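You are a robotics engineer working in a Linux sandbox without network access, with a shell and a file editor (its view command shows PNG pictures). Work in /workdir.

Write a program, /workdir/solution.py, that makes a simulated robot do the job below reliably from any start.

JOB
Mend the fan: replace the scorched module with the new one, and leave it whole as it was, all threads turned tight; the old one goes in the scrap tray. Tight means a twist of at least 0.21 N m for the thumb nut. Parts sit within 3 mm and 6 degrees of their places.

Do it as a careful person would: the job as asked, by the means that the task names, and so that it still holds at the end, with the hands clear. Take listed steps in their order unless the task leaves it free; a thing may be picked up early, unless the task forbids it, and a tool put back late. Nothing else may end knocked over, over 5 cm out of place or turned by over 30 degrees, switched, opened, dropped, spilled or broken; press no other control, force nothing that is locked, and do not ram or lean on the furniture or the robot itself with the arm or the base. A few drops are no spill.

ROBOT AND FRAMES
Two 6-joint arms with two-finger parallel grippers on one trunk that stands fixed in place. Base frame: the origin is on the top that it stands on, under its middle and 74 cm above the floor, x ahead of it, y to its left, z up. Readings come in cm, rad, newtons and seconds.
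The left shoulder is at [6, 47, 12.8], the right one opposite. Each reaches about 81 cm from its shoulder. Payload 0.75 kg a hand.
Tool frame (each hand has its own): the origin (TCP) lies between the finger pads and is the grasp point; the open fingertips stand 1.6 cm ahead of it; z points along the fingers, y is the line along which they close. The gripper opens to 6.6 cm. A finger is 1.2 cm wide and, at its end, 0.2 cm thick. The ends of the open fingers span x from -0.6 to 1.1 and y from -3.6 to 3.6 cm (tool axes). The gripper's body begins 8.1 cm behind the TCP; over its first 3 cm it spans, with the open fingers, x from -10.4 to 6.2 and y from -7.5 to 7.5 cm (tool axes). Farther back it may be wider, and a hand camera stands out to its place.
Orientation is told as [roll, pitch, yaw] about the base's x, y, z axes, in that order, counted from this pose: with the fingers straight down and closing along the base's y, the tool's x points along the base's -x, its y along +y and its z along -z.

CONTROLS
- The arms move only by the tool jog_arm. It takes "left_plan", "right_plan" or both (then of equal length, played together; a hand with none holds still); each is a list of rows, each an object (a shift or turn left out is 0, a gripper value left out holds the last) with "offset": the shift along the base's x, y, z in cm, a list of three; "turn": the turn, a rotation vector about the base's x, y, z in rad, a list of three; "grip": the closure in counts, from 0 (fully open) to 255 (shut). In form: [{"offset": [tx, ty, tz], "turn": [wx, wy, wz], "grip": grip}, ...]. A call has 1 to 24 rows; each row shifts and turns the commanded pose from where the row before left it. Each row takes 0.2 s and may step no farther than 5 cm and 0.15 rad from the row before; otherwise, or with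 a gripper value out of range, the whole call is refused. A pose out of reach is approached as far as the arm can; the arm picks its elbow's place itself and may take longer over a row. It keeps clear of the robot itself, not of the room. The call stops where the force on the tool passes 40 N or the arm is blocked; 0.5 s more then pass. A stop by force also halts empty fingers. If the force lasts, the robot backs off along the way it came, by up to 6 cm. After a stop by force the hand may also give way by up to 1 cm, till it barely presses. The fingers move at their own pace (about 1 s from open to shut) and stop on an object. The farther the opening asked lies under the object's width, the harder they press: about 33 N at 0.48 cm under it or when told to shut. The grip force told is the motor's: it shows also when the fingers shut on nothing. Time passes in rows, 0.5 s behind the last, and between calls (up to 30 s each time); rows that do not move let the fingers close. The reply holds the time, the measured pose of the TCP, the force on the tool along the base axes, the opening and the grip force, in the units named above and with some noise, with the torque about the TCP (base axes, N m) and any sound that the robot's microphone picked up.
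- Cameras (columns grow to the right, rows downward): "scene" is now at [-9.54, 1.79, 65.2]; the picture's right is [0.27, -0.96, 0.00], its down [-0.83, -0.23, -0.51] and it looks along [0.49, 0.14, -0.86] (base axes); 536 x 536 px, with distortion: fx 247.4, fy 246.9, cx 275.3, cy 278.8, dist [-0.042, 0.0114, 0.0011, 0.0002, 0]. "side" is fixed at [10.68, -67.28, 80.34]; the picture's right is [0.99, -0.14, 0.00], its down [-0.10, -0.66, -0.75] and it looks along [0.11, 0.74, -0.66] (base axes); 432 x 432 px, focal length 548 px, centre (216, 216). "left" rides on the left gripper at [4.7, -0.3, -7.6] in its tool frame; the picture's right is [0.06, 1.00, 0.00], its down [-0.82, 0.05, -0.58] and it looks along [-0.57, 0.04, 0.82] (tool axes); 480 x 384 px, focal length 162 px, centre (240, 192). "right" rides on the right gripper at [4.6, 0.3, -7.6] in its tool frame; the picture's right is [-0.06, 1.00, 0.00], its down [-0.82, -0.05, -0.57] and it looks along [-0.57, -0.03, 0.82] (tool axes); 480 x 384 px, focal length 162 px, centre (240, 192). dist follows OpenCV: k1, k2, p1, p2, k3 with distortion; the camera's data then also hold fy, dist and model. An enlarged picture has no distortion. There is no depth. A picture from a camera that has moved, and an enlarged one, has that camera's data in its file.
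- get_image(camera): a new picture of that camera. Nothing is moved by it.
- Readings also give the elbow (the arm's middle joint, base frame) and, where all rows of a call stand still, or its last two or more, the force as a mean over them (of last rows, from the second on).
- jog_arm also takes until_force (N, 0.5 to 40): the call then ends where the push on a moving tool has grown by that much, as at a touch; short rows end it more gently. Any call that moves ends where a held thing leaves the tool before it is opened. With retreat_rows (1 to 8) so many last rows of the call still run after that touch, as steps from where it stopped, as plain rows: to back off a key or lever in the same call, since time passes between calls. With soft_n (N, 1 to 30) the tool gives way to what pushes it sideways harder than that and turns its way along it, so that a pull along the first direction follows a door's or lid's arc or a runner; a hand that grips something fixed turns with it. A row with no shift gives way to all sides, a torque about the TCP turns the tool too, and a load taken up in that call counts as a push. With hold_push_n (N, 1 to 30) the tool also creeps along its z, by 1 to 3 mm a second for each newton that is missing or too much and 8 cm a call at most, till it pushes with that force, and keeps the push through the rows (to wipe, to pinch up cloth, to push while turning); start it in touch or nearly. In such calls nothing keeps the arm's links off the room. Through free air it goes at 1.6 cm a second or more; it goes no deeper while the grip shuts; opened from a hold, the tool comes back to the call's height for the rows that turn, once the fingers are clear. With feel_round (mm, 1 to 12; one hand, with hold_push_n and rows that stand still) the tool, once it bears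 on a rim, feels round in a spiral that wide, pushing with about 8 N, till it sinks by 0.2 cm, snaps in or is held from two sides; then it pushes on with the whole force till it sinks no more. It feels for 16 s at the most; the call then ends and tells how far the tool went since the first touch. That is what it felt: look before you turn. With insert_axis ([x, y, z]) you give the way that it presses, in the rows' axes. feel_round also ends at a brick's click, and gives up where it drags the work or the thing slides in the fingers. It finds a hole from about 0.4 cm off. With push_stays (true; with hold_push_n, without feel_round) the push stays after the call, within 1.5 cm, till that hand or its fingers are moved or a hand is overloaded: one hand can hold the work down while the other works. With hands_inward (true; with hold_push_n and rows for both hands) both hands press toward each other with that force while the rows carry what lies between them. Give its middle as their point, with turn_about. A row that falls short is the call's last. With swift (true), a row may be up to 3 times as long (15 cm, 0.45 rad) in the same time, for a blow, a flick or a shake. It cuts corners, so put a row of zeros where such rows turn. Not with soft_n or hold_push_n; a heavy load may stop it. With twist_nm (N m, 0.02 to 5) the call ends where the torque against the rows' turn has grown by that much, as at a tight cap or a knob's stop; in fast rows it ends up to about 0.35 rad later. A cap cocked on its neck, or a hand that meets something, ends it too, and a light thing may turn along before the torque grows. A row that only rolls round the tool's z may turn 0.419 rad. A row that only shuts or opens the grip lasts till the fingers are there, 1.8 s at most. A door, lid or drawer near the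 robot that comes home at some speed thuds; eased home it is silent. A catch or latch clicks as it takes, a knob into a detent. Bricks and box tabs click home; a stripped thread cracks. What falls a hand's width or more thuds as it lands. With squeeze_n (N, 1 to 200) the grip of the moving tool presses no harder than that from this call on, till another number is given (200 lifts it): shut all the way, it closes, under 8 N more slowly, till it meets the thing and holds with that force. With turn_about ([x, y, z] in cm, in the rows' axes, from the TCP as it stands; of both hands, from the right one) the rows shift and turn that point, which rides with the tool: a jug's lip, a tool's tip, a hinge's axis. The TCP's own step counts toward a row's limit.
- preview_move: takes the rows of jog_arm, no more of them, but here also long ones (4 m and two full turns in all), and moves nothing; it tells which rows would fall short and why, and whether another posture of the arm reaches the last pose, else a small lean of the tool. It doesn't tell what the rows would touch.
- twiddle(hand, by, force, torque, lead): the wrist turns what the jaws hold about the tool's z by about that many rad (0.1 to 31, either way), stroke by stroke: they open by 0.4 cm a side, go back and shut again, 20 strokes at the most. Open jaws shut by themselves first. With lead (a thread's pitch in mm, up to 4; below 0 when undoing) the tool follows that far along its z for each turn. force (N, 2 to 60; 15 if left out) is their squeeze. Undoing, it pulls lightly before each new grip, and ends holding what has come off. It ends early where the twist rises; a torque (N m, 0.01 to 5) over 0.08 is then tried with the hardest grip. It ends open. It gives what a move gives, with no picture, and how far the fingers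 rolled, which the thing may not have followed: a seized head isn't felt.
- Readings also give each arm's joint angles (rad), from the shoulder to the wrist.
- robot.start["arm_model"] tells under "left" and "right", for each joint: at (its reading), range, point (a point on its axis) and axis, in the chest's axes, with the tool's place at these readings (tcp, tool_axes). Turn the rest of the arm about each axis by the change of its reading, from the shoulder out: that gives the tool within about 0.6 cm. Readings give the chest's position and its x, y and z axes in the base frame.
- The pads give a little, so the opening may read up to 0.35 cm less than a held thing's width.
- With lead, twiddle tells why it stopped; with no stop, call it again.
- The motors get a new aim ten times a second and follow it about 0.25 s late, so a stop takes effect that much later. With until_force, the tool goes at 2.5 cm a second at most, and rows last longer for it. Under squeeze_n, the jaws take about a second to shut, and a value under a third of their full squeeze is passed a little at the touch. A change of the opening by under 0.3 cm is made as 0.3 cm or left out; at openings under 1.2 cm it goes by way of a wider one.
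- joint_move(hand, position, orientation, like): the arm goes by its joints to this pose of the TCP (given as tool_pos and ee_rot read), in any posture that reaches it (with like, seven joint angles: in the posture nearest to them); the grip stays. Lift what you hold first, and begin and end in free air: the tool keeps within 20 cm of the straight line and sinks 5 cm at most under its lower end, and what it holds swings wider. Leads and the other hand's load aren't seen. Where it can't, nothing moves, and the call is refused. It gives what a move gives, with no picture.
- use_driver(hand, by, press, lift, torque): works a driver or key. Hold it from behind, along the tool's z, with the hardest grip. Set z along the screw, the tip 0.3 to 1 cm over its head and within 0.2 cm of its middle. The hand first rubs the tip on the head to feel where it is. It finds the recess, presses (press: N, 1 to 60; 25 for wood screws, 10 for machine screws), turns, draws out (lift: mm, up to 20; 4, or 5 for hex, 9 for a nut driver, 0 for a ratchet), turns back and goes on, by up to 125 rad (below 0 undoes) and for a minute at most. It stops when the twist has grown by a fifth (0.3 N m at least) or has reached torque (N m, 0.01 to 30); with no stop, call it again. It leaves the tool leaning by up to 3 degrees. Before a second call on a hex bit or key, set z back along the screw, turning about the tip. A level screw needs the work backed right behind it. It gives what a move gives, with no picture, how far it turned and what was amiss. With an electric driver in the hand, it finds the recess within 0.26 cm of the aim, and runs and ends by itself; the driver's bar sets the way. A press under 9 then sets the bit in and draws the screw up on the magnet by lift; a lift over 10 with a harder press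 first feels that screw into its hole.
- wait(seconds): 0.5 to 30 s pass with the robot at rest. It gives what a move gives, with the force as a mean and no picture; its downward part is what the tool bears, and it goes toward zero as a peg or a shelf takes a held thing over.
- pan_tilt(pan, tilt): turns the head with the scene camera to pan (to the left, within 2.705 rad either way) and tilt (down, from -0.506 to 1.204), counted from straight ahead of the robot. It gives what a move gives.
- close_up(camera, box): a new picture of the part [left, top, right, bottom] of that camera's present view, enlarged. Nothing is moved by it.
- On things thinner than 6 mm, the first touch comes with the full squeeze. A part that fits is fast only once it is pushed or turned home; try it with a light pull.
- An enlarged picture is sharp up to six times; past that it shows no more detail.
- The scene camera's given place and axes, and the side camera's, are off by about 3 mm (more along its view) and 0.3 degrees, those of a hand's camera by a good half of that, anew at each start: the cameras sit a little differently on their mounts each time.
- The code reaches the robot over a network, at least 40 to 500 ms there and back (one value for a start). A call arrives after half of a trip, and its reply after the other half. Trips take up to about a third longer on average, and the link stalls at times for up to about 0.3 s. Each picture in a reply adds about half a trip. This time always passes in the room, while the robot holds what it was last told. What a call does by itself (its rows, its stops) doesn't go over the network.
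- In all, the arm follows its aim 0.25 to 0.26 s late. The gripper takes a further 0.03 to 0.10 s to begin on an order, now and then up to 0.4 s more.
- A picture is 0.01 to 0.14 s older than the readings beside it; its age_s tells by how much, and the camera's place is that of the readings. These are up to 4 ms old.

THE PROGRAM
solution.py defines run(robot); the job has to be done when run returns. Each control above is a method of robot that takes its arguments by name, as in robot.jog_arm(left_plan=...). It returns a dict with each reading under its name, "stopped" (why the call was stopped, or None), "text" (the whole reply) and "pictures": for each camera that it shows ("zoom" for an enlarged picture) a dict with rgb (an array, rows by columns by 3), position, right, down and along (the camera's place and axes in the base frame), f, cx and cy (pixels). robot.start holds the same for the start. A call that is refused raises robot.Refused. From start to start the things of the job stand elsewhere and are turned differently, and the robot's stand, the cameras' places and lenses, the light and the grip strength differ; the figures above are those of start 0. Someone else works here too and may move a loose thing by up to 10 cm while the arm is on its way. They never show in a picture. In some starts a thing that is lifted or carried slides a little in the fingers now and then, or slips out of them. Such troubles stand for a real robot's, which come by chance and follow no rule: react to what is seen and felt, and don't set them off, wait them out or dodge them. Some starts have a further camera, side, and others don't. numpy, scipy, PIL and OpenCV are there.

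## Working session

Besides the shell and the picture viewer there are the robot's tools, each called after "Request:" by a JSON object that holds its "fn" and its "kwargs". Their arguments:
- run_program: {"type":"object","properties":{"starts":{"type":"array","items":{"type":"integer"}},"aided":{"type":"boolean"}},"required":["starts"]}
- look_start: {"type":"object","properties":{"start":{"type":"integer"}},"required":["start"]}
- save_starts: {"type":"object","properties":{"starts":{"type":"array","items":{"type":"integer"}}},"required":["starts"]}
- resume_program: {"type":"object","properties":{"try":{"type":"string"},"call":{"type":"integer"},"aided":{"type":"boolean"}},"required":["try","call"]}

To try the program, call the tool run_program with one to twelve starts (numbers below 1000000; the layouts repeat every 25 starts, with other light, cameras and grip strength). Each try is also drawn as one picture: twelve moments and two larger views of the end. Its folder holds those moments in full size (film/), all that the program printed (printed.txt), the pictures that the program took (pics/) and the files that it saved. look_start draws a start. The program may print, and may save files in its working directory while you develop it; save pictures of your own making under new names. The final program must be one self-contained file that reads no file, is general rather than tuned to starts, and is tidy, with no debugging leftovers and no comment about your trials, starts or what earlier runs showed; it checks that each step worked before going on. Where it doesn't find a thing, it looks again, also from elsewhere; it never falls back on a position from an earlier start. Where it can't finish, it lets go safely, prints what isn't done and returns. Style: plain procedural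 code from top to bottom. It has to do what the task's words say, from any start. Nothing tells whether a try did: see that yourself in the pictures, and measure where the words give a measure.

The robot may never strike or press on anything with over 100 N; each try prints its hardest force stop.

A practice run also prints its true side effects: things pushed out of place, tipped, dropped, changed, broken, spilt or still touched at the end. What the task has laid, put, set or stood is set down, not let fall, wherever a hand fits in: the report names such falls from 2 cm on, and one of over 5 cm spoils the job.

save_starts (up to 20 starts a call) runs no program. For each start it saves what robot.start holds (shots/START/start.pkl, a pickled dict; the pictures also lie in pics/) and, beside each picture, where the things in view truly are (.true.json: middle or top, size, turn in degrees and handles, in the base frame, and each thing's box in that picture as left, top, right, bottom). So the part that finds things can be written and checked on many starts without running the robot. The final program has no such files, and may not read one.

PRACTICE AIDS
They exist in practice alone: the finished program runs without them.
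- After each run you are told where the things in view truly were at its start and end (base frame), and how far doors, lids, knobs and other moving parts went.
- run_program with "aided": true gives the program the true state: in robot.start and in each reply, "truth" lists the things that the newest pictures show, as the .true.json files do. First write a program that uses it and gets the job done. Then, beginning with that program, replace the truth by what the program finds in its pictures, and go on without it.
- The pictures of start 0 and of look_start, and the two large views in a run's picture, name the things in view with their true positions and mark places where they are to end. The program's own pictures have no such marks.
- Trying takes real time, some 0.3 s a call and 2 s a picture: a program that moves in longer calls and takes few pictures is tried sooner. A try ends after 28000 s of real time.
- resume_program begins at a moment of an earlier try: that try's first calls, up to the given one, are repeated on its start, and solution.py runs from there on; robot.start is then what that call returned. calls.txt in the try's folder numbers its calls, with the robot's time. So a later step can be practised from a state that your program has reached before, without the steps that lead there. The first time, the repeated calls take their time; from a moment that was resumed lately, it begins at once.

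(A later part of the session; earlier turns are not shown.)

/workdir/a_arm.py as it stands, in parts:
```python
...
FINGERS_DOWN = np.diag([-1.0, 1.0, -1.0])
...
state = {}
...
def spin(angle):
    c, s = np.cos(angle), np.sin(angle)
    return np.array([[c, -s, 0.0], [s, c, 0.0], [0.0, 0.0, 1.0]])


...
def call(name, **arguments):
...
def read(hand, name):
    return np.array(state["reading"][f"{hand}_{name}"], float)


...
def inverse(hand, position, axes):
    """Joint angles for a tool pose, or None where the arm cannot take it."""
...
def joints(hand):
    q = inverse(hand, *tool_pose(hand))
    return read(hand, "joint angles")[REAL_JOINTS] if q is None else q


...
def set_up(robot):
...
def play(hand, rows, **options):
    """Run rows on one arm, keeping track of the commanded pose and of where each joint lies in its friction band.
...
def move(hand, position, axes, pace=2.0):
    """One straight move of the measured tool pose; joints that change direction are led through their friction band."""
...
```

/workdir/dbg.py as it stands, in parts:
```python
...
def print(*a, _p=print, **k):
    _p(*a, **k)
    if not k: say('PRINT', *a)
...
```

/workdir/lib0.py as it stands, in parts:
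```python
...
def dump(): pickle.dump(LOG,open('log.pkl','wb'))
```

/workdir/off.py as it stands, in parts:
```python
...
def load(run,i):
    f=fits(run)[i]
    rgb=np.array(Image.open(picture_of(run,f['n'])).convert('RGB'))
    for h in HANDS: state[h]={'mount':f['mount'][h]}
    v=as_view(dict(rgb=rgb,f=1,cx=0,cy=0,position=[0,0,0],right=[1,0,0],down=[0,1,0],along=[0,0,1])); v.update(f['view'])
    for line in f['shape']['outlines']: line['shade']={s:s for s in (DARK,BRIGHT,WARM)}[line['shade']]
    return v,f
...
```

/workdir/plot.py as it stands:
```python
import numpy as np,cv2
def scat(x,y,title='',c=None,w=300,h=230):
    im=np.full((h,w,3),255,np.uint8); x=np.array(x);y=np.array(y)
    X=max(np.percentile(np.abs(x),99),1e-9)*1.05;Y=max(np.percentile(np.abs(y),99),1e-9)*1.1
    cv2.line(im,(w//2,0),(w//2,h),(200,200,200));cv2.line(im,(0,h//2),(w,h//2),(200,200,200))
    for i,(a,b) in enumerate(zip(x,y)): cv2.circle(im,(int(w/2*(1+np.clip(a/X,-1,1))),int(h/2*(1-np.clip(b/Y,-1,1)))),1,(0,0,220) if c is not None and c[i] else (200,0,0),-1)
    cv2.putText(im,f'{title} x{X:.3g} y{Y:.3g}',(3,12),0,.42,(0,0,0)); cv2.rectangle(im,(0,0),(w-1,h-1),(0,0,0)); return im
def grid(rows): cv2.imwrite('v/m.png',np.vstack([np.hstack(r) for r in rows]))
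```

View /workdir/v/m.png

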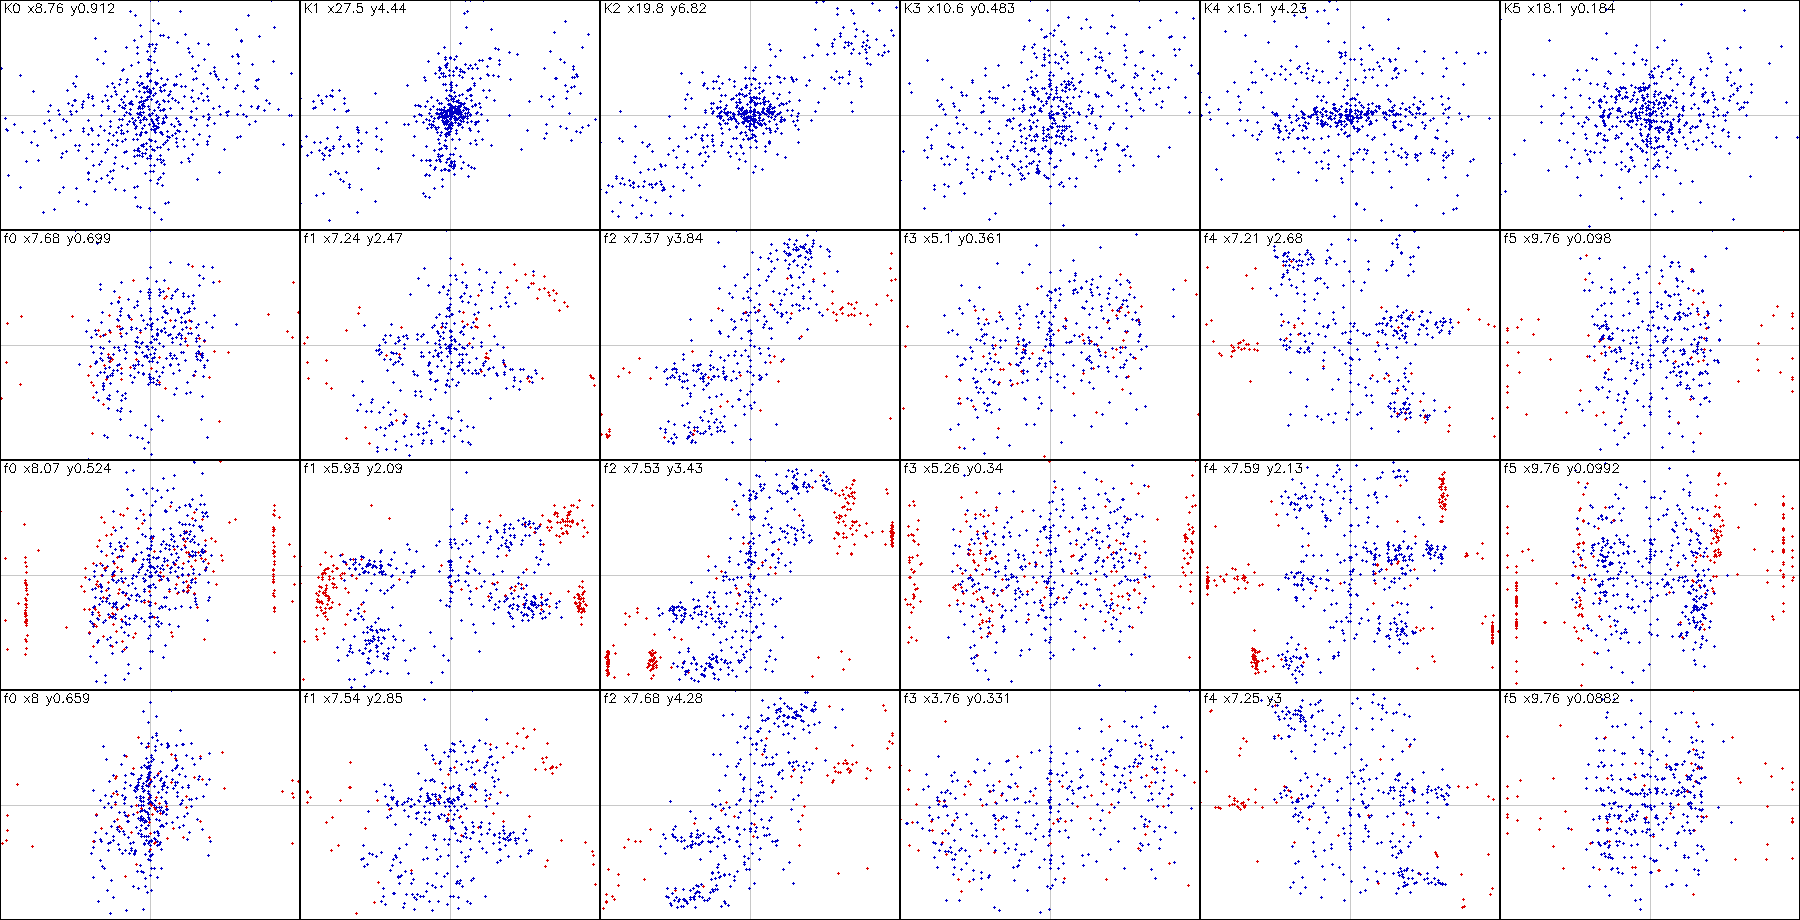

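```bash
cd /workdir && cat > t9.py <<'E'
import pickle,numpy as np,sys,glob
np.set_printoptions(precision=2,suppress=True,linewidth=200)
from plot import *
G=[]
for run in sys.argv[1:]:
    L=[l for l in pickle.load(open(f'runs/{run}/joints.pkl','rb')) if l['hand']=='left']
    P=[(a,b) for a,b in zip(L,L[1:]) if a['ok'] and b['ok'] and a['aim'] is not None and b['aim'] is not None and b['rows']<=1 and np.abs(b['q']-a['q']).max()<.05]
    de=np.array([(b['aim']-b['q'])-(a['aim']-a['q']) for a,b in P]); dF=np.array([b['F']-a['F'] for a,b in P]); dT=np.array([b['T']-a['T'] for a,b in P])
    for name,M in (('lsq3',lambda J:np.linalg.pinv(J[:3].T/100)),('full',lambda J:np.linalg.inv(np.vstack([J[:3]/100,J[3:]]).T)[:3])):
        A=np.vstack([-M(b['J'])*d for (a,b),d in zip(P,de)]); K=np.linalg.lstsq(A,dF.ravel(),rcond=None)[0]
        print(run,name,'K',K,'rms',np.std(A@K-dF.ravel()),'of',np.std(dF))
    A=np.vstack([-np.linalg.inv(np.vstack([b['J'][:3]/100,b['J'][3:]]).T)[3:]*d for (a,b),d in zip(P,de)]); K=np.linalg.lstsq(A,dT.ravel(),rcond=None)[0]; print('  torque K',K,np.std(A@K-dT.ravel()),np.std(dT))
    # lag while sliding
    row=[]
    for j in range(6):
        S=np.array([[b['q'][j]-a['q'][j],(b['aim']-b['q'])[j],b['rows']] for a,b in zip(L,L[1:]) if b['ok'] and b['aim'] is not None and not b['held'] and b['n']<330])
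        row.append(scat(np.arcsinh(S[:,0]*1e3),(S[:,1]-np.median(S[:,1]))*1e3,f'lag{j}',S[:,2]>1))
    G.append(row)
grid(G)
E
python t9.py 018_start0 018_start16 018_start7
```

```text
018_start0 lsq3 K [    57.12    137.88    365.07     52.64    165.23 -23984.3 ] rms 2.813763641510508 of 4.792799902807846
018_start0 full K [ 44.31 141.67 115.84 203.25  41.97  -6.38] rms 2.3954137755321594 of 4.792799902807846
  torque K [ 6.28 -1.01  7.11 14.21 24.76 -0.02] 0.15161164262778917 0.19592170392717126
018_start16 lsq3 K [   54.09   119.35   340.77    20.93   119.74 -8709.67] rms 2.38933390006331 of 4.738488768079971
018_start16 full K [ 32.12 127.18 149.61  45.87  72.15 -10.04] rms 1.9679239228219514 of 4.738488768079971
  torque K [-0.27 -4.12  2.02 16.9  44.94 -3.15] 0.14215399020009667 0.21210418626650893
018_start7 lsq3 K [   44.74   133.07   438.74    22.94   187.98 14823.43] rms 3.2231929559644787 of 5.529713047005443
018_start7 full K [  33.91  131.54  134.34 -487.52  -18.34   -1.03] rms 2.9210716096042715 of 5.529713047005443
  torque K [-0.21 -2.23  6.77 15.02 23.63 -1.61] 0.15728853718611552 0.2014844558658448
```

View /workdir/v/m.png

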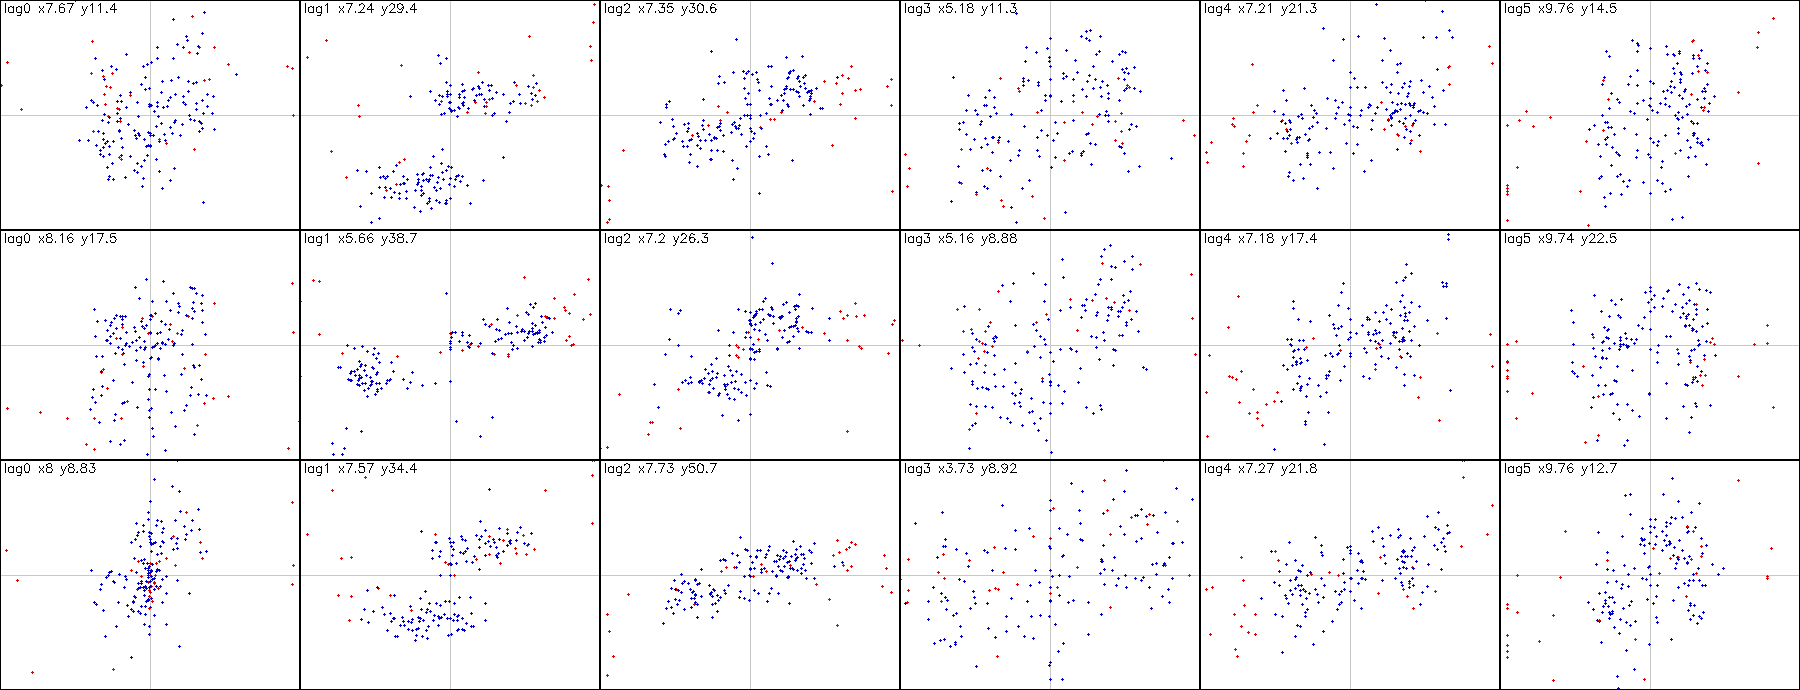

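```bash
cd /workdir && cat > t10.py <<'E'
import pickle,numpy as np,sys,glob
np.set_printoptions(precision=1,suppress=True,linewidth=200,formatter={'float':lambda x:f'{x:5.1f}'})
L=[l for l in pickle.load(open(f'runs/018_start0/joints.pkl','rb')) if l['hand']=='left']
for a,b in zip(L,L[1:]):
    if 66<=b['n']<=84 or 88<=b['n']<=100: print(b['n'],b['rows'],'g' if b['grip'] else ' ',np.clip((b['aim']-a['aim'])*1e3,-99,99),np.clip((b['q']-a['q'])*1e3,-99,99),(b['aim']-b['q'])*1e3)
E
python t10.py
```

```text
67 55   [ -0.1   0.2  -0.2   0.7   0.0  99.0] [  0.8  -1.9   6.9  -0.9 -12.3  99.0] [ -8.9   4.2 -19.2   4.4  23.6   1.2]
68 1   [  0.0  -2.5  -6.6   0.2   9.1  -0.6] [  0.2   0.4  -0.5  -1.0   2.2   4.4] [ -9.1   1.3 -25.3   5.5  30.5  -3.7]
69 1 g [  0.0  -0.0   0.0   0.0  -0.0   0.0] [ -0.8   3.7   1.1   1.6   9.1   1.2] [ -8.3  -2.4 -26.5   3.9  21.4  -4.9]
70 1 g [  0.0   0.0   0.0   0.0   0.0   0.0] [  0.0   0.0   0.0   0.0   0.0   0.0] [ -8.3  -2.4 -26.5   3.9  21.4  -4.9]
71 14   [  0.1  -0.2   0.2  -0.7  -0.0 -99.0] [  0.9   3.3   2.2  -1.2   2.5 -99.0] [ -9.1  -5.8 -28.5   4.5  18.8 -16.4]
72 1   [ -6.7  10.3 -42.6  10.0  30.6  30.5] [ -3.2  10.9 -39.8   6.0  29.7  18.2] [-12.7  -6.5 -31.2   8.4  19.7  -4.1]
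73 1   [  0.3  -0.6  22.1  -7.8  -9.6   5.8] [ -2.0   1.0  13.2   0.3  -8.6   3.5] [-10.3  -8.1 -22.3   0.3  18.8  -1.8]
74 1   [  5.2 -20.0 -19.1  -1.7  15.0   2.4] [  1.7  -1.7  -6.3  -4.5  10.6   6.4] [ -6.8 -26.5 -35.1   3.1  23.2  -5.8]
75 1   [  0.7  -0.0  15.2   9.2 -11.6 -10.4] [  2.2  -1.7  -0.3   1.9   0.8  -4.4] [ -8.3 -24.8 -19.6  10.4  10.9 -11.9]
77 1   [ -5.4  -0.4   4.4   0.9  -5.2   8.3] [ -0.4   0.3   1.2   1.8  -2.3   3.2] [-13.4 -25.5 -16.4   9.5   7.9  -6.8]
78 1   [ -1.4  -0.7   3.2  -0.9  -3.0  -7.7] [ -5.3   0.3   4.2  -0.1  -4.7  -5.0] [ -9.5 -26.4 -17.4   8.7   9.6  -9.5]
79 1   [  9.1  -0.9  -1.0  -0.8   9.7  10.1] [  5.3  -2.3   4.1  -0.5  -0.3   3.5] [ -5.7 -25.0 -22.5   8.3  19.7  -3.0]
80 1   [ -6.7  19.9 -19.1  -0.4   2.0   0.1] [ -5.5   2.6 -10.2   3.7   1.3   0.2] [ -6.8  -7.7 -31.4   4.2  20.3  -3.0]
81 1   [  9.3 -20.0  19.1 -10.5   0.7  -0.1] [  7.3  -0.7   6.8  -8.9  -0.7   1.0] [ -4.8 -27.0 -19.1   2.6  21.7  -4.1]
82 1   [ -8.4  -0.6 -15.7  11.1   1.4  -6.3] [ -3.8  -1.2  -0.4   7.0   3.5  -6.1] [ -9.4 -26.4 -34.4   6.7  19.6  -4.3]
83 1 g [ -0.0  -0.0   0.0   0.0   0.0  -0.0] [ -0.8   0.5  -2.1   0.5   0.2  -0.9] [ -8.6 -26.9 -32.3   6.2  19.4  -3.4]
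84 1   [ -0.0   3.9  12.9  -0.2 -16.8   0.9] [ -0.3   0.1  -0.2   0.9  -2.6  -0.4] [ -8.3 -23.2 -19.1   5.1   5.2  -2.1]
88 1   [  0.0  -1.4  -4.3   0.1   5.7  -0.3] [ -0.5  -1.2   1.5   0.7  -1.9   5.4] [ -8.4  -7.7 -29.8   6.5  26.7   0.3]
89 1 g [  0.0  -0.0   0.0  -0.0   0.0   0.0] [  0.5   0.4  -0.3  -0.9   4.4   8.6] [ -8.9  -8.2 -29.5   7.4  22.3  -8.2]
90 1 g [ -0.0   0.0  -0.0  -0.0   0.0   0.0] [ -0.6  -0.0  -0.1   3.7  -0.6  -1.6] [ -8.3  -8.2 -29.4   3.7  22.9  -6.6]
91 14   [  0.1  -0.2   0.2  -0.7  -0.0 -99.0] [  0.5   0.9  -2.3  -2.7   5.1 -99.0] [ -8.7  -9.3 -26.9   5.7  17.7 -16.7]
92 1   [  6.2  30.8 -29.8  -9.3  24.9  31.8] [  1.8  25.9 -21.0  -3.6  21.0  14.0] [ -4.2  -4.3 -35.7  -0.1  21.7   1.1]
93 1   [ -0.4 -35.1  19.2   0.6   4.0  11.4] [  2.6 -11.0   3.1  -4.0   5.4  17.5] [ -7.2 -28.5 -19.5   4.6  20.3  -4.9]
95 1   [ -4.8  21.4 -18.4  11.0  -0.3   6.9] [ -3.2  -0.8  -3.5  11.2   1.2   1.5] [ -8.9  -6.3 -34.4   4.4  18.7   0.5]
96 1   [  0.2   2.2  -0.9 -12.9  -8.0   5.4] [ -0.9   0.5  -2.0  -9.8  -0.9  11.0] [ -7.8  -4.5 -33.3   1.3  11.6  -5.1]
97 1   [  5.2   1.8  14.0   9.7  -0.7 -12.0] [  3.6   1.9   2.9   2.7  -6.3  -1.8] [ -6.3  -4.7 -22.2   8.4  17.2 -15.3]
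98 1   [ -7.8  -0.2 -14.0   0.6  13.6  -3.8] [ -3.9  -1.1   0.0   0.6   3.7  -8.3] [-10.2  -3.8 -36.2   8.4  27.1 -10.9]
99 1   [  6.5   0.9  -1.8   0.1   1.9  10.9] [ -0.5   0.8  -2.4   1.0   3.4  -0.9] [ -3.2  -3.6 -35.6   7.5  25.6   0.9]
100 1   [  1.8   0.1   0.6  -0.9  -9.5   5.4] [  1.4   2.5  -2.3   0.9  -0.1   8.1] [ -2.8  -6.0 -32.7   5.6  16.2  -1.8]
```

```bash
cd /workdir && cat > exp2.py <<'E'

import pickle
def run(robot):
    set_up(robot); h='left'; L=[]
    move(h,np.array([25.,20,24]),spin(-0.9)@FINGERS_DOWN,3)
    def go(tag,rows,**o):
        play(h,rows,**o); L.append((tag,joints(h),inverse(h,*state[h]['aim']),read(h,'tool_pos'),state[h]['aim'][0],read(h,'contact_force'),state['reading']['t']))
    for i in range(6): go('zero',[{}])
    for i in range(8): go('tiny',[{'offset':[0.001,0,0]}])
    for i in range(4): call('wait',seconds=2); go('wait',[{'grip':0}])
    for i in range(22): go('x',[{'offset':[0.1,0,0]}])
    for i in range(22): go('z',[{'offset':[0,0,-0.1]}])
    for i in range(16): go('z3',[{'offset':[0,0,-0.1]},{},{}])
    for i in range(12): go('z6',[{'offset':[0,0,-0.02]}]*5)
    pickle.dump(L,open('log.pkl','wb'))
E
cat a_arm.py exp2.py > solution.py
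```

```text
(no output)
```

Request:
{"fn": "run_program", "kwargs": {"starts": [0], "aided": true}}

```text
start 0: the program ran to its end; ended at 103 s after 95 calls; force stops 0; side effects: none; picture: runs/019_start0/film.png
truly, at the start (base frame, cm): stove fan foot middle [30.6, 17.6, 6.1], turned -104.0 degrees; new module middle [13.4, 6.2, 1.7], turned -118.0 degrees; stove fan head middle [28.9, 18.0, 9.0], turned -104.0 degrees; thumb nut middle [30.6, 17.6, 12.0], turned -104.0 degrees; scrap top [13.3, 28.8, 0.4], turned -146.0 degrees; left curio cabinet left door middle [50.7, -62.7, 26.0], turned to 0.0 degrees (shut 0.0, open 100.0); green swivel arm middle [49.1, 42.1, 1.2], turned -45.0 degrees; scrap tray middle [13.3, 28.8, 1.1], turned -146.0 degrees; stove fan leaflet middle [36.7, -8.6, 13.3], turned -134.0 degrees; blue swivel arm middle [55.5, 48.4, 1.2], turned -45.0 degrees; tower knob middle [48.7, 61.0, 1.2], turned -135.0 degrees
truly, at the end (base frame, cm): stove fan foot middle [30.6, 17.6, 6.1], turned -104.0 degrees; new module middle [13.4, 6.2, 1.7], turned -118.0 degrees; stove fan head middle [28.9, 18.0, 9.0], turned -104.0 degrees; thumb nut middle [30.6, 17.6, 12.0], turned -104.0 degrees; scrap top [13.3, 28.8, 0.4], turned -146.0 degrees; scrap tray middle [13.3, 28.8, 1.1], turned -146.0 degrees; module rest middle [13.4, 6.2, 0.7], turned -118.0 degrees; stove fan leaflet middle [36.7, -8.6, 13.3], turned -134.0 degrees; left curio cabinet left door middle [50.7, -62.7, 26.0], turned to 0.0 degrees (shut 0.0, open 100.0); green swivel arm middle [49.1, 42.1, 1.2], turned -45.0 degrees; blue swivel arm middle [55.5, 48.4, 1.2], turned -45.0 degrees
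truly, parts that move: left curio cabinet left door turns from 0 (shut) to 100 (open) degrees: 0 at the start, 0 to 0 on the way, 0 at the end
```

```bash
cd /workdir && python - <<'E'
import pickle,numpy as np
np.set_printoptions(precision=1,suppress=True,linewidth=200,formatter={'float':lambda x:f'{x:5.1f}'})
L=pickle.load(open('runs/019_start0/log.pkl','rb'))
for i,(a,b) in enumerate(zip(L,L[1:])):
    if i<17 or 27<i<39 or 50<i<61 or 66<i<77 or i>81: print(b[0],(b[2]-b[1])*1e3,(b[3]-a[3])*10,(b[4]-b[3])*10,b[5])
E
```

```text
zero [  0.9  -0.1 -36.9  -1.6  15.6  -6.4] [  0.0   0.0   0.0] [  2.3  -3.2  11.0] [ -3.8   6.3  -3.3]
zero [  0.9  -0.1 -36.9  -1.6  15.6  -6.4] [  0.0   0.0   0.0] [  2.3  -3.2  11.0] [ -5.3   4.8  -3.4]
zero [  0.9  -0.1 -36.9  -1.6  15.6  -6.4] [  0.0   0.0   0.0] [  2.3  -3.2  11.0] [ -4.5   5.4  -2.9]
zero [  0.9  -0.1 -36.9  -1.6  15.6  -6.4] [  0.0   0.0   0.0] [  2.3  -3.2  11.0] [ -4.1   6.2  -4.0]
zero [  0.9  -0.1 -36.9  -1.6  15.6  -6.4] [  0.0   0.0   0.0] [  2.3  -3.2  11.0] [ -3.7   6.3  -3.8]
tiny [  0.9  -0.0 -36.9  -1.6  15.6  -6.4] [  0.0   0.0   0.0] [  2.3  -3.2  11.0] [ -4.4   6.5  -3.6]
tiny [  0.9  -0.0 -36.9  -1.6  15.6  -6.5] [  0.0   0.0   0.0] [  2.3  -3.2  11.0] [ -4.5   6.0  -3.0]
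tiny [  0.8  -0.0 -36.9  -1.6  15.6  -6.5] [  0.0   0.0   0.0] [  2.3  -3.2  11.0] [ -3.6   6.2  -3.0]
tiny [  0.8   0.0 -36.9  -1.6  15.6  -6.5] [  0.0   0.0   0.0] [  2.3  -3.2  11.0] [ -4.5   6.0  -4.2]
tiny [  0.8   0.0 -37.0  -1.6  15.6  -6.5] [  0.0   0.0   0.0] [  2.3  -3.2  11.0] [ -4.6   6.0  -2.9]
tiny [  0.8   0.1 -37.0  -1.6  15.6  -6.5] [  0.0   0.0   0.0] [  2.3  -3.2  11.0] [ -4.0   5.6  -3.7]
tiny [  0.7   0.1 -37.0  -1.6  15.6  -6.6] [  0.0   0.0   0.0] [  2.3  -3.2  11.0] [ -3.5   6.3  -3.2]
tiny [  0.7   0.1 -37.0  -1.6  15.6  -6.6] [  0.0   0.0   0.0] [  2.4  -3.2  11.0] [ -3.3   6.5  -3.5]
wait [  0.6  -0.2 -36.7  -1.6  15.6  -6.8] [  0.0  -0.1   0.0] [  2.4  -3.1  11.0] [ -3.5   6.3  -3.3]
wait [  0.6  -0.2 -36.7  -1.6  15.6  -6.8] [  0.0   0.0   0.0] [  2.4  -3.1  11.0] [ -4.2   6.5  -3.8]
wait [  0.6  -0.2 -36.7  -1.6  15.6  -6.8] [  0.0   0.0   0.0] [  2.4  -3.1  11.0] [ -3.8   5.7  -3.8]
wait [  0.6  -0.2 -36.7  -1.6  15.6  -6.8] [  0.0   0.0   0.0] [  2.4  -3.1  11.0] [ -3.9   5.5  -3.3]
x [ -3.9   1.0 -42.0  -0.9  22.7  -7.2] [  1.4   0.9  -0.4] [  3.4  -2.0  12.2] [ -4.8   6.2  -3.9]
x [ -5.6   1.2 -43.2  -0.9  23.7  -8.9] [  0.5  -0.3  -0.3] [  3.9  -1.7  12.5] [ -5.7   6.5  -4.4]
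x [ -2.9   2.7 -43.6  -0.7  24.6  -7.2] [  1.7   0.6   0.4] [  3.2  -2.3  12.1] [ -5.8   6.2  -4.1]
x [ -5.0   2.0 -44.2  -0.8  23.8  -9.4] [  0.3  -0.3  -0.4] [  3.9  -2.0  12.5] [ -4.6   5.8  -4.9]
x [ -5.4   0.5 -40.8  -0.7  22.9  -9.7] [  1.3  -0.6   0.5] [  3.6  -1.4  12.0] [ -3.6   5.7  -3.8]
x [ -3.7   2.5 -44.0  -0.6  24.2  -8.1] [  1.1   0.8  -0.3] [  3.5  -2.2  12.3] [ -4.5   4.4  -4.6]
x [ -5.6  -0.4 -40.4  -0.6  23.5 -10.0] [  1.0  -1.1   0.1] [  3.5  -1.1  12.2] [ -5.2   7.0  -3.4]
x [ -5.0   0.8 -40.4  -0.5  24.3  -9.4] [  1.2   0.1   0.4] [  3.3  -1.2  11.8] [ -5.3   6.3  -4.3]
x [ -5.2  -2.4 -38.4  -0.6  23.5  -9.5] [  1.3  -0.5  -0.5] [  3.0  -0.7  12.3] [ -5.8   6.3  -5.3]
x [ -4.8  -1.9 -39.7  -0.5  24.2  -9.2] [  1.0   0.2  -0.2] [  3.0  -0.9  12.5] [ -5.1   6.2  -4.0]
x [ -6.1  -3.2 -38.1  -0.5  24.0 -10.4] [  0.9  -0.6   0.0] [  3.1  -0.3  12.5] [ -6.1   6.3  -4.6]
z [ -3.9  -5.2 -19.4  -0.3  14.3  -6.2] [  0.0   0.3  -0.8] [  1.5   0.5   7.6] [  0.2  -1.3   3.3]
z [ -4.4  -4.5 -21.6  -0.3  15.7  -6.7] [ -0.3   0.1  -1.4] [  1.8   0.4   8.0] [  0.4  -2.2   3.8]
z [ -5.0  -4.9 -22.4  -0.3  17.0  -7.3] [ -0.1  -0.2  -1.4] [  1.9   0.6   8.4] [  0.5  -2.3   4.6]
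z [ -4.6  -5.7 -24.2  -0.4  18.5  -6.9] [  0.1   0.1  -1.8] [  1.8   0.5   9.2] [  0.6  -1.7   4.3]
z [ -3.1  -5.5 -22.0  -0.3  17.2  -6.4] [  0.5   0.2  -0.3] [  1.3   0.3   8.5] [  1.1  -1.8   4.5]
z [ -3.1  -4.7 -20.7  -0.3  17.0  -6.4] [  0.1  -0.1  -0.3] [  1.2   0.4   7.8] [  1.0  -0.7   4.0]
z [ -3.4  -5.1 -22.6  -0.3  17.3  -6.7] [ -0.3   0.2  -1.7] [  1.5   0.2   8.5] [  0.8  -1.1   4.4]
z [ -3.7  -4.7 -20.6  -0.3  17.0  -7.0] [  0.1  -0.3  -0.3] [  1.4   0.5   7.8] [ -0.8  -0.8   4.2]
z [ -2.9  -4.7 -24.3  -0.3  17.7  -6.2] [ -0.2   0.7  -2.1] [  1.6  -0.2   8.9] [  2.0  -2.6   3.9]
z [ -2.9  -4.4 -23.0  -0.3  19.1  -6.2] [  0.3  -0.4  -0.5] [  1.3   0.2   8.4] [  0.9  -1.4   4.4]
z3 [ -3.5  -6.0 -21.2  -0.3  17.9  -5.8] [ -0.2   0.3  -1.7] [  1.4   0.4   8.4] [ -0.1  -0.6   2.7]
z3 [ -3.5  -5.8 -18.0  -0.3  14.5  -5.8] [  0.0   0.0   0.0] [  1.4   0.4   7.4] [  1.3  -1.0   3.7]
z3 [ -3.4  -5.2 -22.5  -0.3  16.4  -5.6] [ -0.4   0.6  -2.1] [  1.8  -0.2   8.5] [  2.4  -1.9   4.0]
z3 [ -2.9  -4.7 -22.3  -0.3  17.7  -5.2] [  0.3  -0.1  -0.8] [  1.5  -0.1   8.3] [  1.6  -1.4   4.1]
z3 [ -3.0  -4.8 -22.9  -0.3  16.4  -5.3] [ -0.3   0.3  -1.2] [  1.8  -0.4   8.5] [  1.9  -2.3   3.1]
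z3 [ -3.4  -4.9 -21.9  -0.3  15.4  -5.7] [ -0.1  -0.1  -0.7] [  1.9  -0.3   8.2] [  2.0  -2.3   3.6]
z3 [ -3.8  -4.4 -24.5  -0.3  19.5  -6.1] [  0.0  -0.2  -1.6] [  1.9  -0.1   8.8] [  0.2  -2.3   4.8]
z3 [ -3.6  -4.4 -21.5  -0.3  16.5  -5.8] [  0.1   0.0  -0.1] [  1.8  -0.1   7.9] [ -1.0   1.1   2.1]
z3 [ -3.1  -4.2 -18.6  -0.3  16.5  -7.4] [  0.5  -0.4  -0.1] [  1.3   0.3   7.0] [ -0.3  -0.9   3.2]
z3 [ -2.2  -4.5 -20.0  -0.3  16.1  -6.5] [  0.0   0.5  -1.5] [  1.3  -0.2   7.5] [  0.4  -1.4   3.7]
z6 [ -2.0  -6.4 -21.1  -0.3  17.2  -6.3] [ -0.1   0.0  -2.2] [  1.3  -0.3   8.5] [  0.9  -1.5   4.2]
z6 [ -2.1  -5.2 -19.9  -0.3  18.7  -6.4] [  0.3  -0.4  -0.2] [  1.0   0.1   7.7] [  0.1  -0.6   3.8]
z6 [ -1.9  -5.8 -21.5  -0.3  17.0  -6.2] [ -0.4   0.6  -1.7] [  1.4  -0.5   8.4] [  1.0  -1.5   4.6]
z6 [ -1.7  -5.7 -24.4  -0.3  17.7  -4.0] [ -0.3   0.5  -1.8] [  1.7  -1.0   9.2] [  1.4  -1.0   3.5]
z6 [ -1.7  -4.5 -22.4  -0.3  16.6  -3.9] [  0.1  -0.1   0.0] [  1.6  -0.9   8.2] [  0.7  -0.7   4.1]
z6 [ -1.8  -3.8 -21.6  -0.3  17.0  -4.1] [  0.1  -0.2  -0.5] [  1.5  -0.7   7.7] [  1.1  -1.6   3.1]
z6 [ -1.6  -4.0 -20.7  -0.3  16.3  -3.9] [  0.1   0.0  -0.8] [  1.4  -0.7   7.5] [  0.6  -0.2   4.4]
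```

```bash
cd /workdir && cat > tr.sh <<'E'
#!/bin/sh
# usage: tr.sh run from_call to_call [grep-out]
awk -v a=$2 -v b=$3 '$1+0>=a && $1+0<=b' runs/$1/trace.txt | grep -v -E "${4:-zzzz}" | sed -E 's/^ *([0-9]+) +[0-9.]+/\1/; s/thumb nut //; s/  */ /g; s/\[ /[/g; s/ \]/]/g; s/, /,/g; s/ d\(mm\)/ d/' | cut -c1-${W:-150}
E
chmod +x tr.sh; grep -n -E "> (take|put_on|screw|set_down|shift)" runs/018_start0/trace.txt | awk '{printf "%s:%s ", $2, $5}'; echo; ./tr.sh 018_start0 225 740 'fit#.* sh (0\.[7-9]|1\.)|> ' | head -75
```

```text
208:set_down 240:take 274:set_down 293:take 347:set_down 365:take 392:put_on_stud 432:take 455:put_on_stud 496:take 517:put_on_stud 547:screw_down 
229 < lower left 0.69 side [1.66 -0.99] tcp [29.16 35.29 1.61] F [-1.3 -0.8 15.9] Tz 0.21
234 < lift side [0.86 0.21] tcp [29.08 35.41 5.55] F [1.3 -0.6 -6.6] Tz 0.04
235 < lies_at True
235 < set_down foot=[31.4,16.5,6.1]/-98.0 head=[29.7,16.7,9.0]/-98.0 nut=[28.8,35.4,0.8]/65.0 new=[13.4,6.2,1.7]/-118.0 sco=[31.4,16.5,6.5]/-98.0
240 < free_spot [-1.14 21.81 0. -1.85]
261 < grasp fan head w 5.34 tcp [31.72 16.68 11.02] F [3.2 -3.5 -0.1] Tz 0.02 foot=[31.4,16.7,6.1]/-98.0 nut=[28.8,35.4,0.8]/65.0
274 < lift side [-0.95 -0.3] tcp [31.67 16.47 17.24] F [-5.3 7. -5.5] Tz 0.05
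274 < take foot=[31.4,16.4,6.1]/-98.0 head=[29.6,16.6,15.2]/-99.0 nut=[28.8,35.4,0.8]/65.0 new=[13.4,6.2,1.7]/-118.0 sco=[31.4,16.4,6.5]/-98.0
283 < lower left -0.06 side [1.65 -0.18] tcp [-1.07 21.8 4.97] F [3.1 5.7 -3.8] Tz 0.03
288 < lower left 1.64 side [0.65 0.22] tcp [-1.17 21.84 4.47] F [3.4 6.5 5.5] Tz 0.08
292 < lift side [0.25 -0.08] tcp [-1.21 21.81 7.57] F [-0.6 -0.8 -6.7] Tz 0.03
293 < lies_at True
293 < set_down foot=[31.4,16.4,6.1]/-98.0 head=[-3.2,22.8,2.2]/-105.0 nut=[28.8,35.4,0.8]/65.0 new=[13.4,6.2,1.7]/-118.0 sco=[31.4,16.4,6.5]/-98.0
316 < grasp scorched module w 4.32 tcp [31.81 16.34 7.59] F [5.7 -6.9 0.1] Tz -0.01 foot=[31.4,16.4,6.1]/-98.0 nut=[28.8,35.4,0.8]/65.0
330 < lift side [-0.98 0.33] tcp [31.71 16.38 14.51] F [1. -0.8 -5.9] Tz -0.01
330 < take foot=[31.4,16.4,6.1]/-98.0 head=[-3.2,22.8,2.2]/-105.0 nut=[28.8,35.4,0.8]/65.0 new=[13.4,6.2,1.7]/-118.0 sco=[31.3,16.3,13.4]/-99.0
354 < lower left -0.06 side [-0.28 0.19] tcp [14.18 28.86 3.] F [0. 0.3 3.9] Tz 0.04
360 < lower left 1.27 side [0.12 -0.91] tcp [14.22 28.75 2.13] F [0.6 -2.7 2.7] Tz 0.04
364 < lift side [-1.08 0.79] tcp [14.1 28.92 5.56] F [0.6 0. -7.2] Tz -0.07
365 < lies_at True
365 < set_down foot=[31.4,16.4,6.1]/-98.0 head=[-3.2,22.8,2.2]/-105.0 nut=[28.8,35.4,0.8]/65.0 new=[13.4,6.2,1.7]/-118.0 sco=[13.4,28.8,0.7]/-56.0
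388 < grasp new module w 4.29 tcp [13.72 5.87 2.99] F [0.9 -4.6 0.2] Tz -0.06 foot=[31.4,16.4,6.1]/-98.0 nut=[28.8,35.4,0.8]/65.0
392 < lift side [0.36 -0.38] tcp [13.64 5.86 4.71] F [0.1 -3.5 -6.8] Tz -0.06
392 < take foot=[31.4,16.4,6.1]/-98.0 head=[-3.2,22.8,2.2]/-105.0 nut=[28.8,35.4,0.8]/65.0 new=[13.3,6.2,3.4]/-118.0 sco=[13.4,28.8,0.7]/-56.0
408 < lower left 0.04 side [-0.4 0.16] tcp [31.79 16.34 12.63] F [0. -0.2 3.3] Tz 0.06
417 < lower left 0.07 side [0.2 0.06] tcp [31.85 16.33 9.06] F [1.2 -1.7 4.1] Tz 0.02
427 < lower left 0.67 side [0.8 -0.64] tcp [31.91 16.26 7.56] F [-0.6 -0.7 7.5] Tz -0.03
431 < lift side [0.6 0.8] tcp [31.89 16.42 10.04] F [0.3 -0.5 -6.4] Tz -0.01
432 < lies_at True
432 < put_on_stud foot=[31.6,16.5,6.1]/-98.0 head=[-3.2,22.8,2.2]/-105.0 nut=[28.8,35.4,0.8]/65.0 new=[31.6,16.4,6.5]/172.0 sco=[13.4,28.8,0.7]/-56.0
452 < grasp fan head w 5.34 tcp [-1.1 21.81 4.51] F [0.3 -2.4 -1.4] Tz 0.08 foot=[31.6,16.5,6.1]/-98.0 nut=[28.8,35.4,0.8]/65.0
455 < lift side [1.47 0.52] tcp [-0.83 21.88 5.9] F [0.4 -1.9 -9.1] Tz -0.04
455 < take foot=[31.6,16.5,6.1]/-98.0 head=[-3.0,22.9,3.6]/-105.0 nut=[28.8,35.4,0.8]/65.0 new=[31.6,16.4,6.5]/172.0 sco=[13.4,28.8,0.7]/-56.0
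473 < lower left -0.06 side [-0.14 0.35] tcp [32.01 16.63 15.6] F [7.2 -9.5 -1.3] Tz -0.02
481 < lower left -0.04 side [0.26 0.15] tcp [32.05 16.61 12.62] F [0.4 -0.9 2.4] Tz 0.03
491 < lower left 0.51 side [0.36 0.15] tcp [32.06 16.61 11.07] F [-0.8 1.2 5.4] Tz 0.04
495 < lift side [-0.1 0.] tcp [32.05 16.61 13.69] F [1.1 -2.5 -5.4] Tz -0.01
496 < lies_at True
496 < put_on_stud foot=[31.7,16.6,6.1]/-98.0 head=[30.0,16.8,9.0]/-97.0 nut=[28.8,35.4,0.8]/65.0 new=[31.7,16.6,6.5]/172.0 sco=[13.4,28.8,0.7]/-56.0
514 < grasp w 2.9 tcp [29.02 35.38 2.05] F [0.7 -0.5 2.6] Tz -0.09 foot=[31.7,16.6,6.1]/-98.0 nut=[28.8,35.3,0.8]/65.0
517 < lift side [-0.07 0.77] tcp [29.18 35.47 3.67] F [0.7 -0.3 -7.9] Tz 0.02
517 < take foot=[31.7,16.6,6.1]/-98.0 head=[30.0,16.8,9.0]/-97.0 nut=[29.0,35.3,2.4]/65.0 new=[31.7,16.6,6.5]/172.0 sco=[13.4,28.8,0.7]/-56.0
538 < lower left 0.04 side [0.02 -0.17] tcp [31.92 16.69 14.16] F [8. -9.3 -0.7] Tz -0.01
538 < lower left -1.56 side [0.02 -0.17] tcp [31.92 16.69 14.16] F [8. -9.3 -0.7] Tz -0.01
542 < lower left 0.34 side [-0.58 1.03] tcp [31.86 16.81 13.96] F [-1.6 3.9 0.1] Tz -0.02
546 < lift side [0.2 0.3] tcp [31.63 16.82 16.56] F [-0.7 -0.6 -4.4] Tz -0.04
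547 < lies_at True
547 < put_on_stud foot=[31.5,16.8,6.1]/-97.0 head=[29.8,17.0,9.0]/-97.0 nut=[31.5,16.8,12.6]/84.0 new=[31.5,16.8,6.5]/173.0 sco=[13.4,28.8,0.7]/-56.0
562 < grasp w 2.93 tcp [32. 16.6 14.24] F [-2.9 4.4 -0.5] Tz 0.03 foot=[31.5,16.7,6.1]/-97.0 nut=[31.5,16.7,12.6]/83.0
569 < turn_nut False q6 -2.64 seat 11.78 tcp [32.42 16.37 14.13] F [1.3 -0.8 1.9] Tz 0.04
582 < grasp w 2.93 tcp [32.38 16.39 14.] F [-0.1 0.8 2.1] Tz 0.01 foot=[32.0,16.3,6.1]/-100.0 nut=[32.0,16.3,12.5]/131.0
587 < turn_nut False q6 -2.71 seat 11.70 tcp [32.38 16.4 13.84] F [-3.3 3.9 3.6] Tz 0.0
601 < grasp w 2.96 tcp [32.45 16.34 13.97] F [0.5 -0.7 3.9] Tz 0.05 foot=[32.0,16.3,6.1]/-100.0 nut=[32.0,16.3,12.4]/-177.0
606 < turn_nut False q6 -2.65 seat 11.61 tcp [32.48 16.33 13.83] F [-2.6 2.5 3.2] Tz 0.05
615 < grasp w 2.96 tcp [32.48 16.29 13.93] F [-3.6 2.4 1.1] Tz 0.01 foot=[32.1,16.3,6.1]/-100.0 nut=[32.1,16.3,12.3]/-125.0
620 < turn_nut False q6 -2.66 seat 11.53 tcp [32.71 16.18 13.81] F [1.3 -0.5 5.] Tz 0.08
635 < grasp w 2.9 tcp [32.67 16.18 13.85] F [0.7 -1.7 -0.7] Tz 0.01 foot=[32.3,16.2,6.1]/-101.0 nut=[32.3,16.2,12.3]/-74.0
642 < turn_nut False q6 -2.68 seat 11.44 tcp [32.68 16.14 13.77] F [2.4 -4.3 1.6] Tz 0.06
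659 < grasp w 2.96 tcp [32.62 15.94 13.84] F [2.8 -3.4 0.2] Tz -0.05 foot=[32.2,16.0,6.1]/-102.0 nut=[32.2,16.0,12.2]/-24.0
666 < turn_nut False q6 -2.67 seat 11.36 tcp [32.6 15.57 13.68] F [1.5 -0.6 0.6] Tz 0.0
681 < grasp w 2.96 tcp [32.26 15.87 13.51] F [7.6 -9.7 0.3] Tz 0.01 foot=[31.9,15.7,6.1]/-110.0 nut=[31.9,15.7,12.1]/32.0
688 < turn_nut False q6 -2.79 seat 11.27 tcp [31.91 15.92 13.38] F [-1. 0.5 2.7] Tz 0.08
702 < grasp w 2.96 tcp [31.79 16.03 13.59] F [1.2 -2.5 0.1] Tz -0.02 foot=[31.4,15.8,6.1]/-114.0 nut=[31.4,15.8,12.0]/85.0
706 STOP jog_arm stopped in row 4 (left hand): the torque grew by the amount asked; the commanded pose is now the measured one
706 < turn_nut True q6 2.39 seat 11.26 tcp [31.84 16.01 13.56] F [-0.2 1.6 0.5] Tz -0.15
720 < grasp w 2.96 tcp [31.86 15.89 13.52] F [-2.8 2.8 1.] Tz 0.02 foot=[31.5,15.9,6.1]/-114.0 nut=[31.5,15.9,12.0]/69.0
726 < turn_nut False q6 -0.33 seat 11.25 tcp [32.01 15.8 13.07] F [-3.9 3.8 3.1] Tz 0.32
735 fit#65 4 at [31.73 15.67 -0.16] d [-1.13 -1.79 -3.78] dyaw 0.3 tilt [-0.6 0.08] sc 0.29 sh 0.23
737 PRINT Not done: the left arm cannot reach [34.6 19. 16.4]
740 END foot=[34.2,19.0,6.1]/-87.0 head=[32.4,18.9,9.0]/-86.0 nut=[34.2,19.0,12.0]/81.0 new=[34.2,19.0,6.5]/-177.0 sco=[13.4,28.8,0.7]/-56.0
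```

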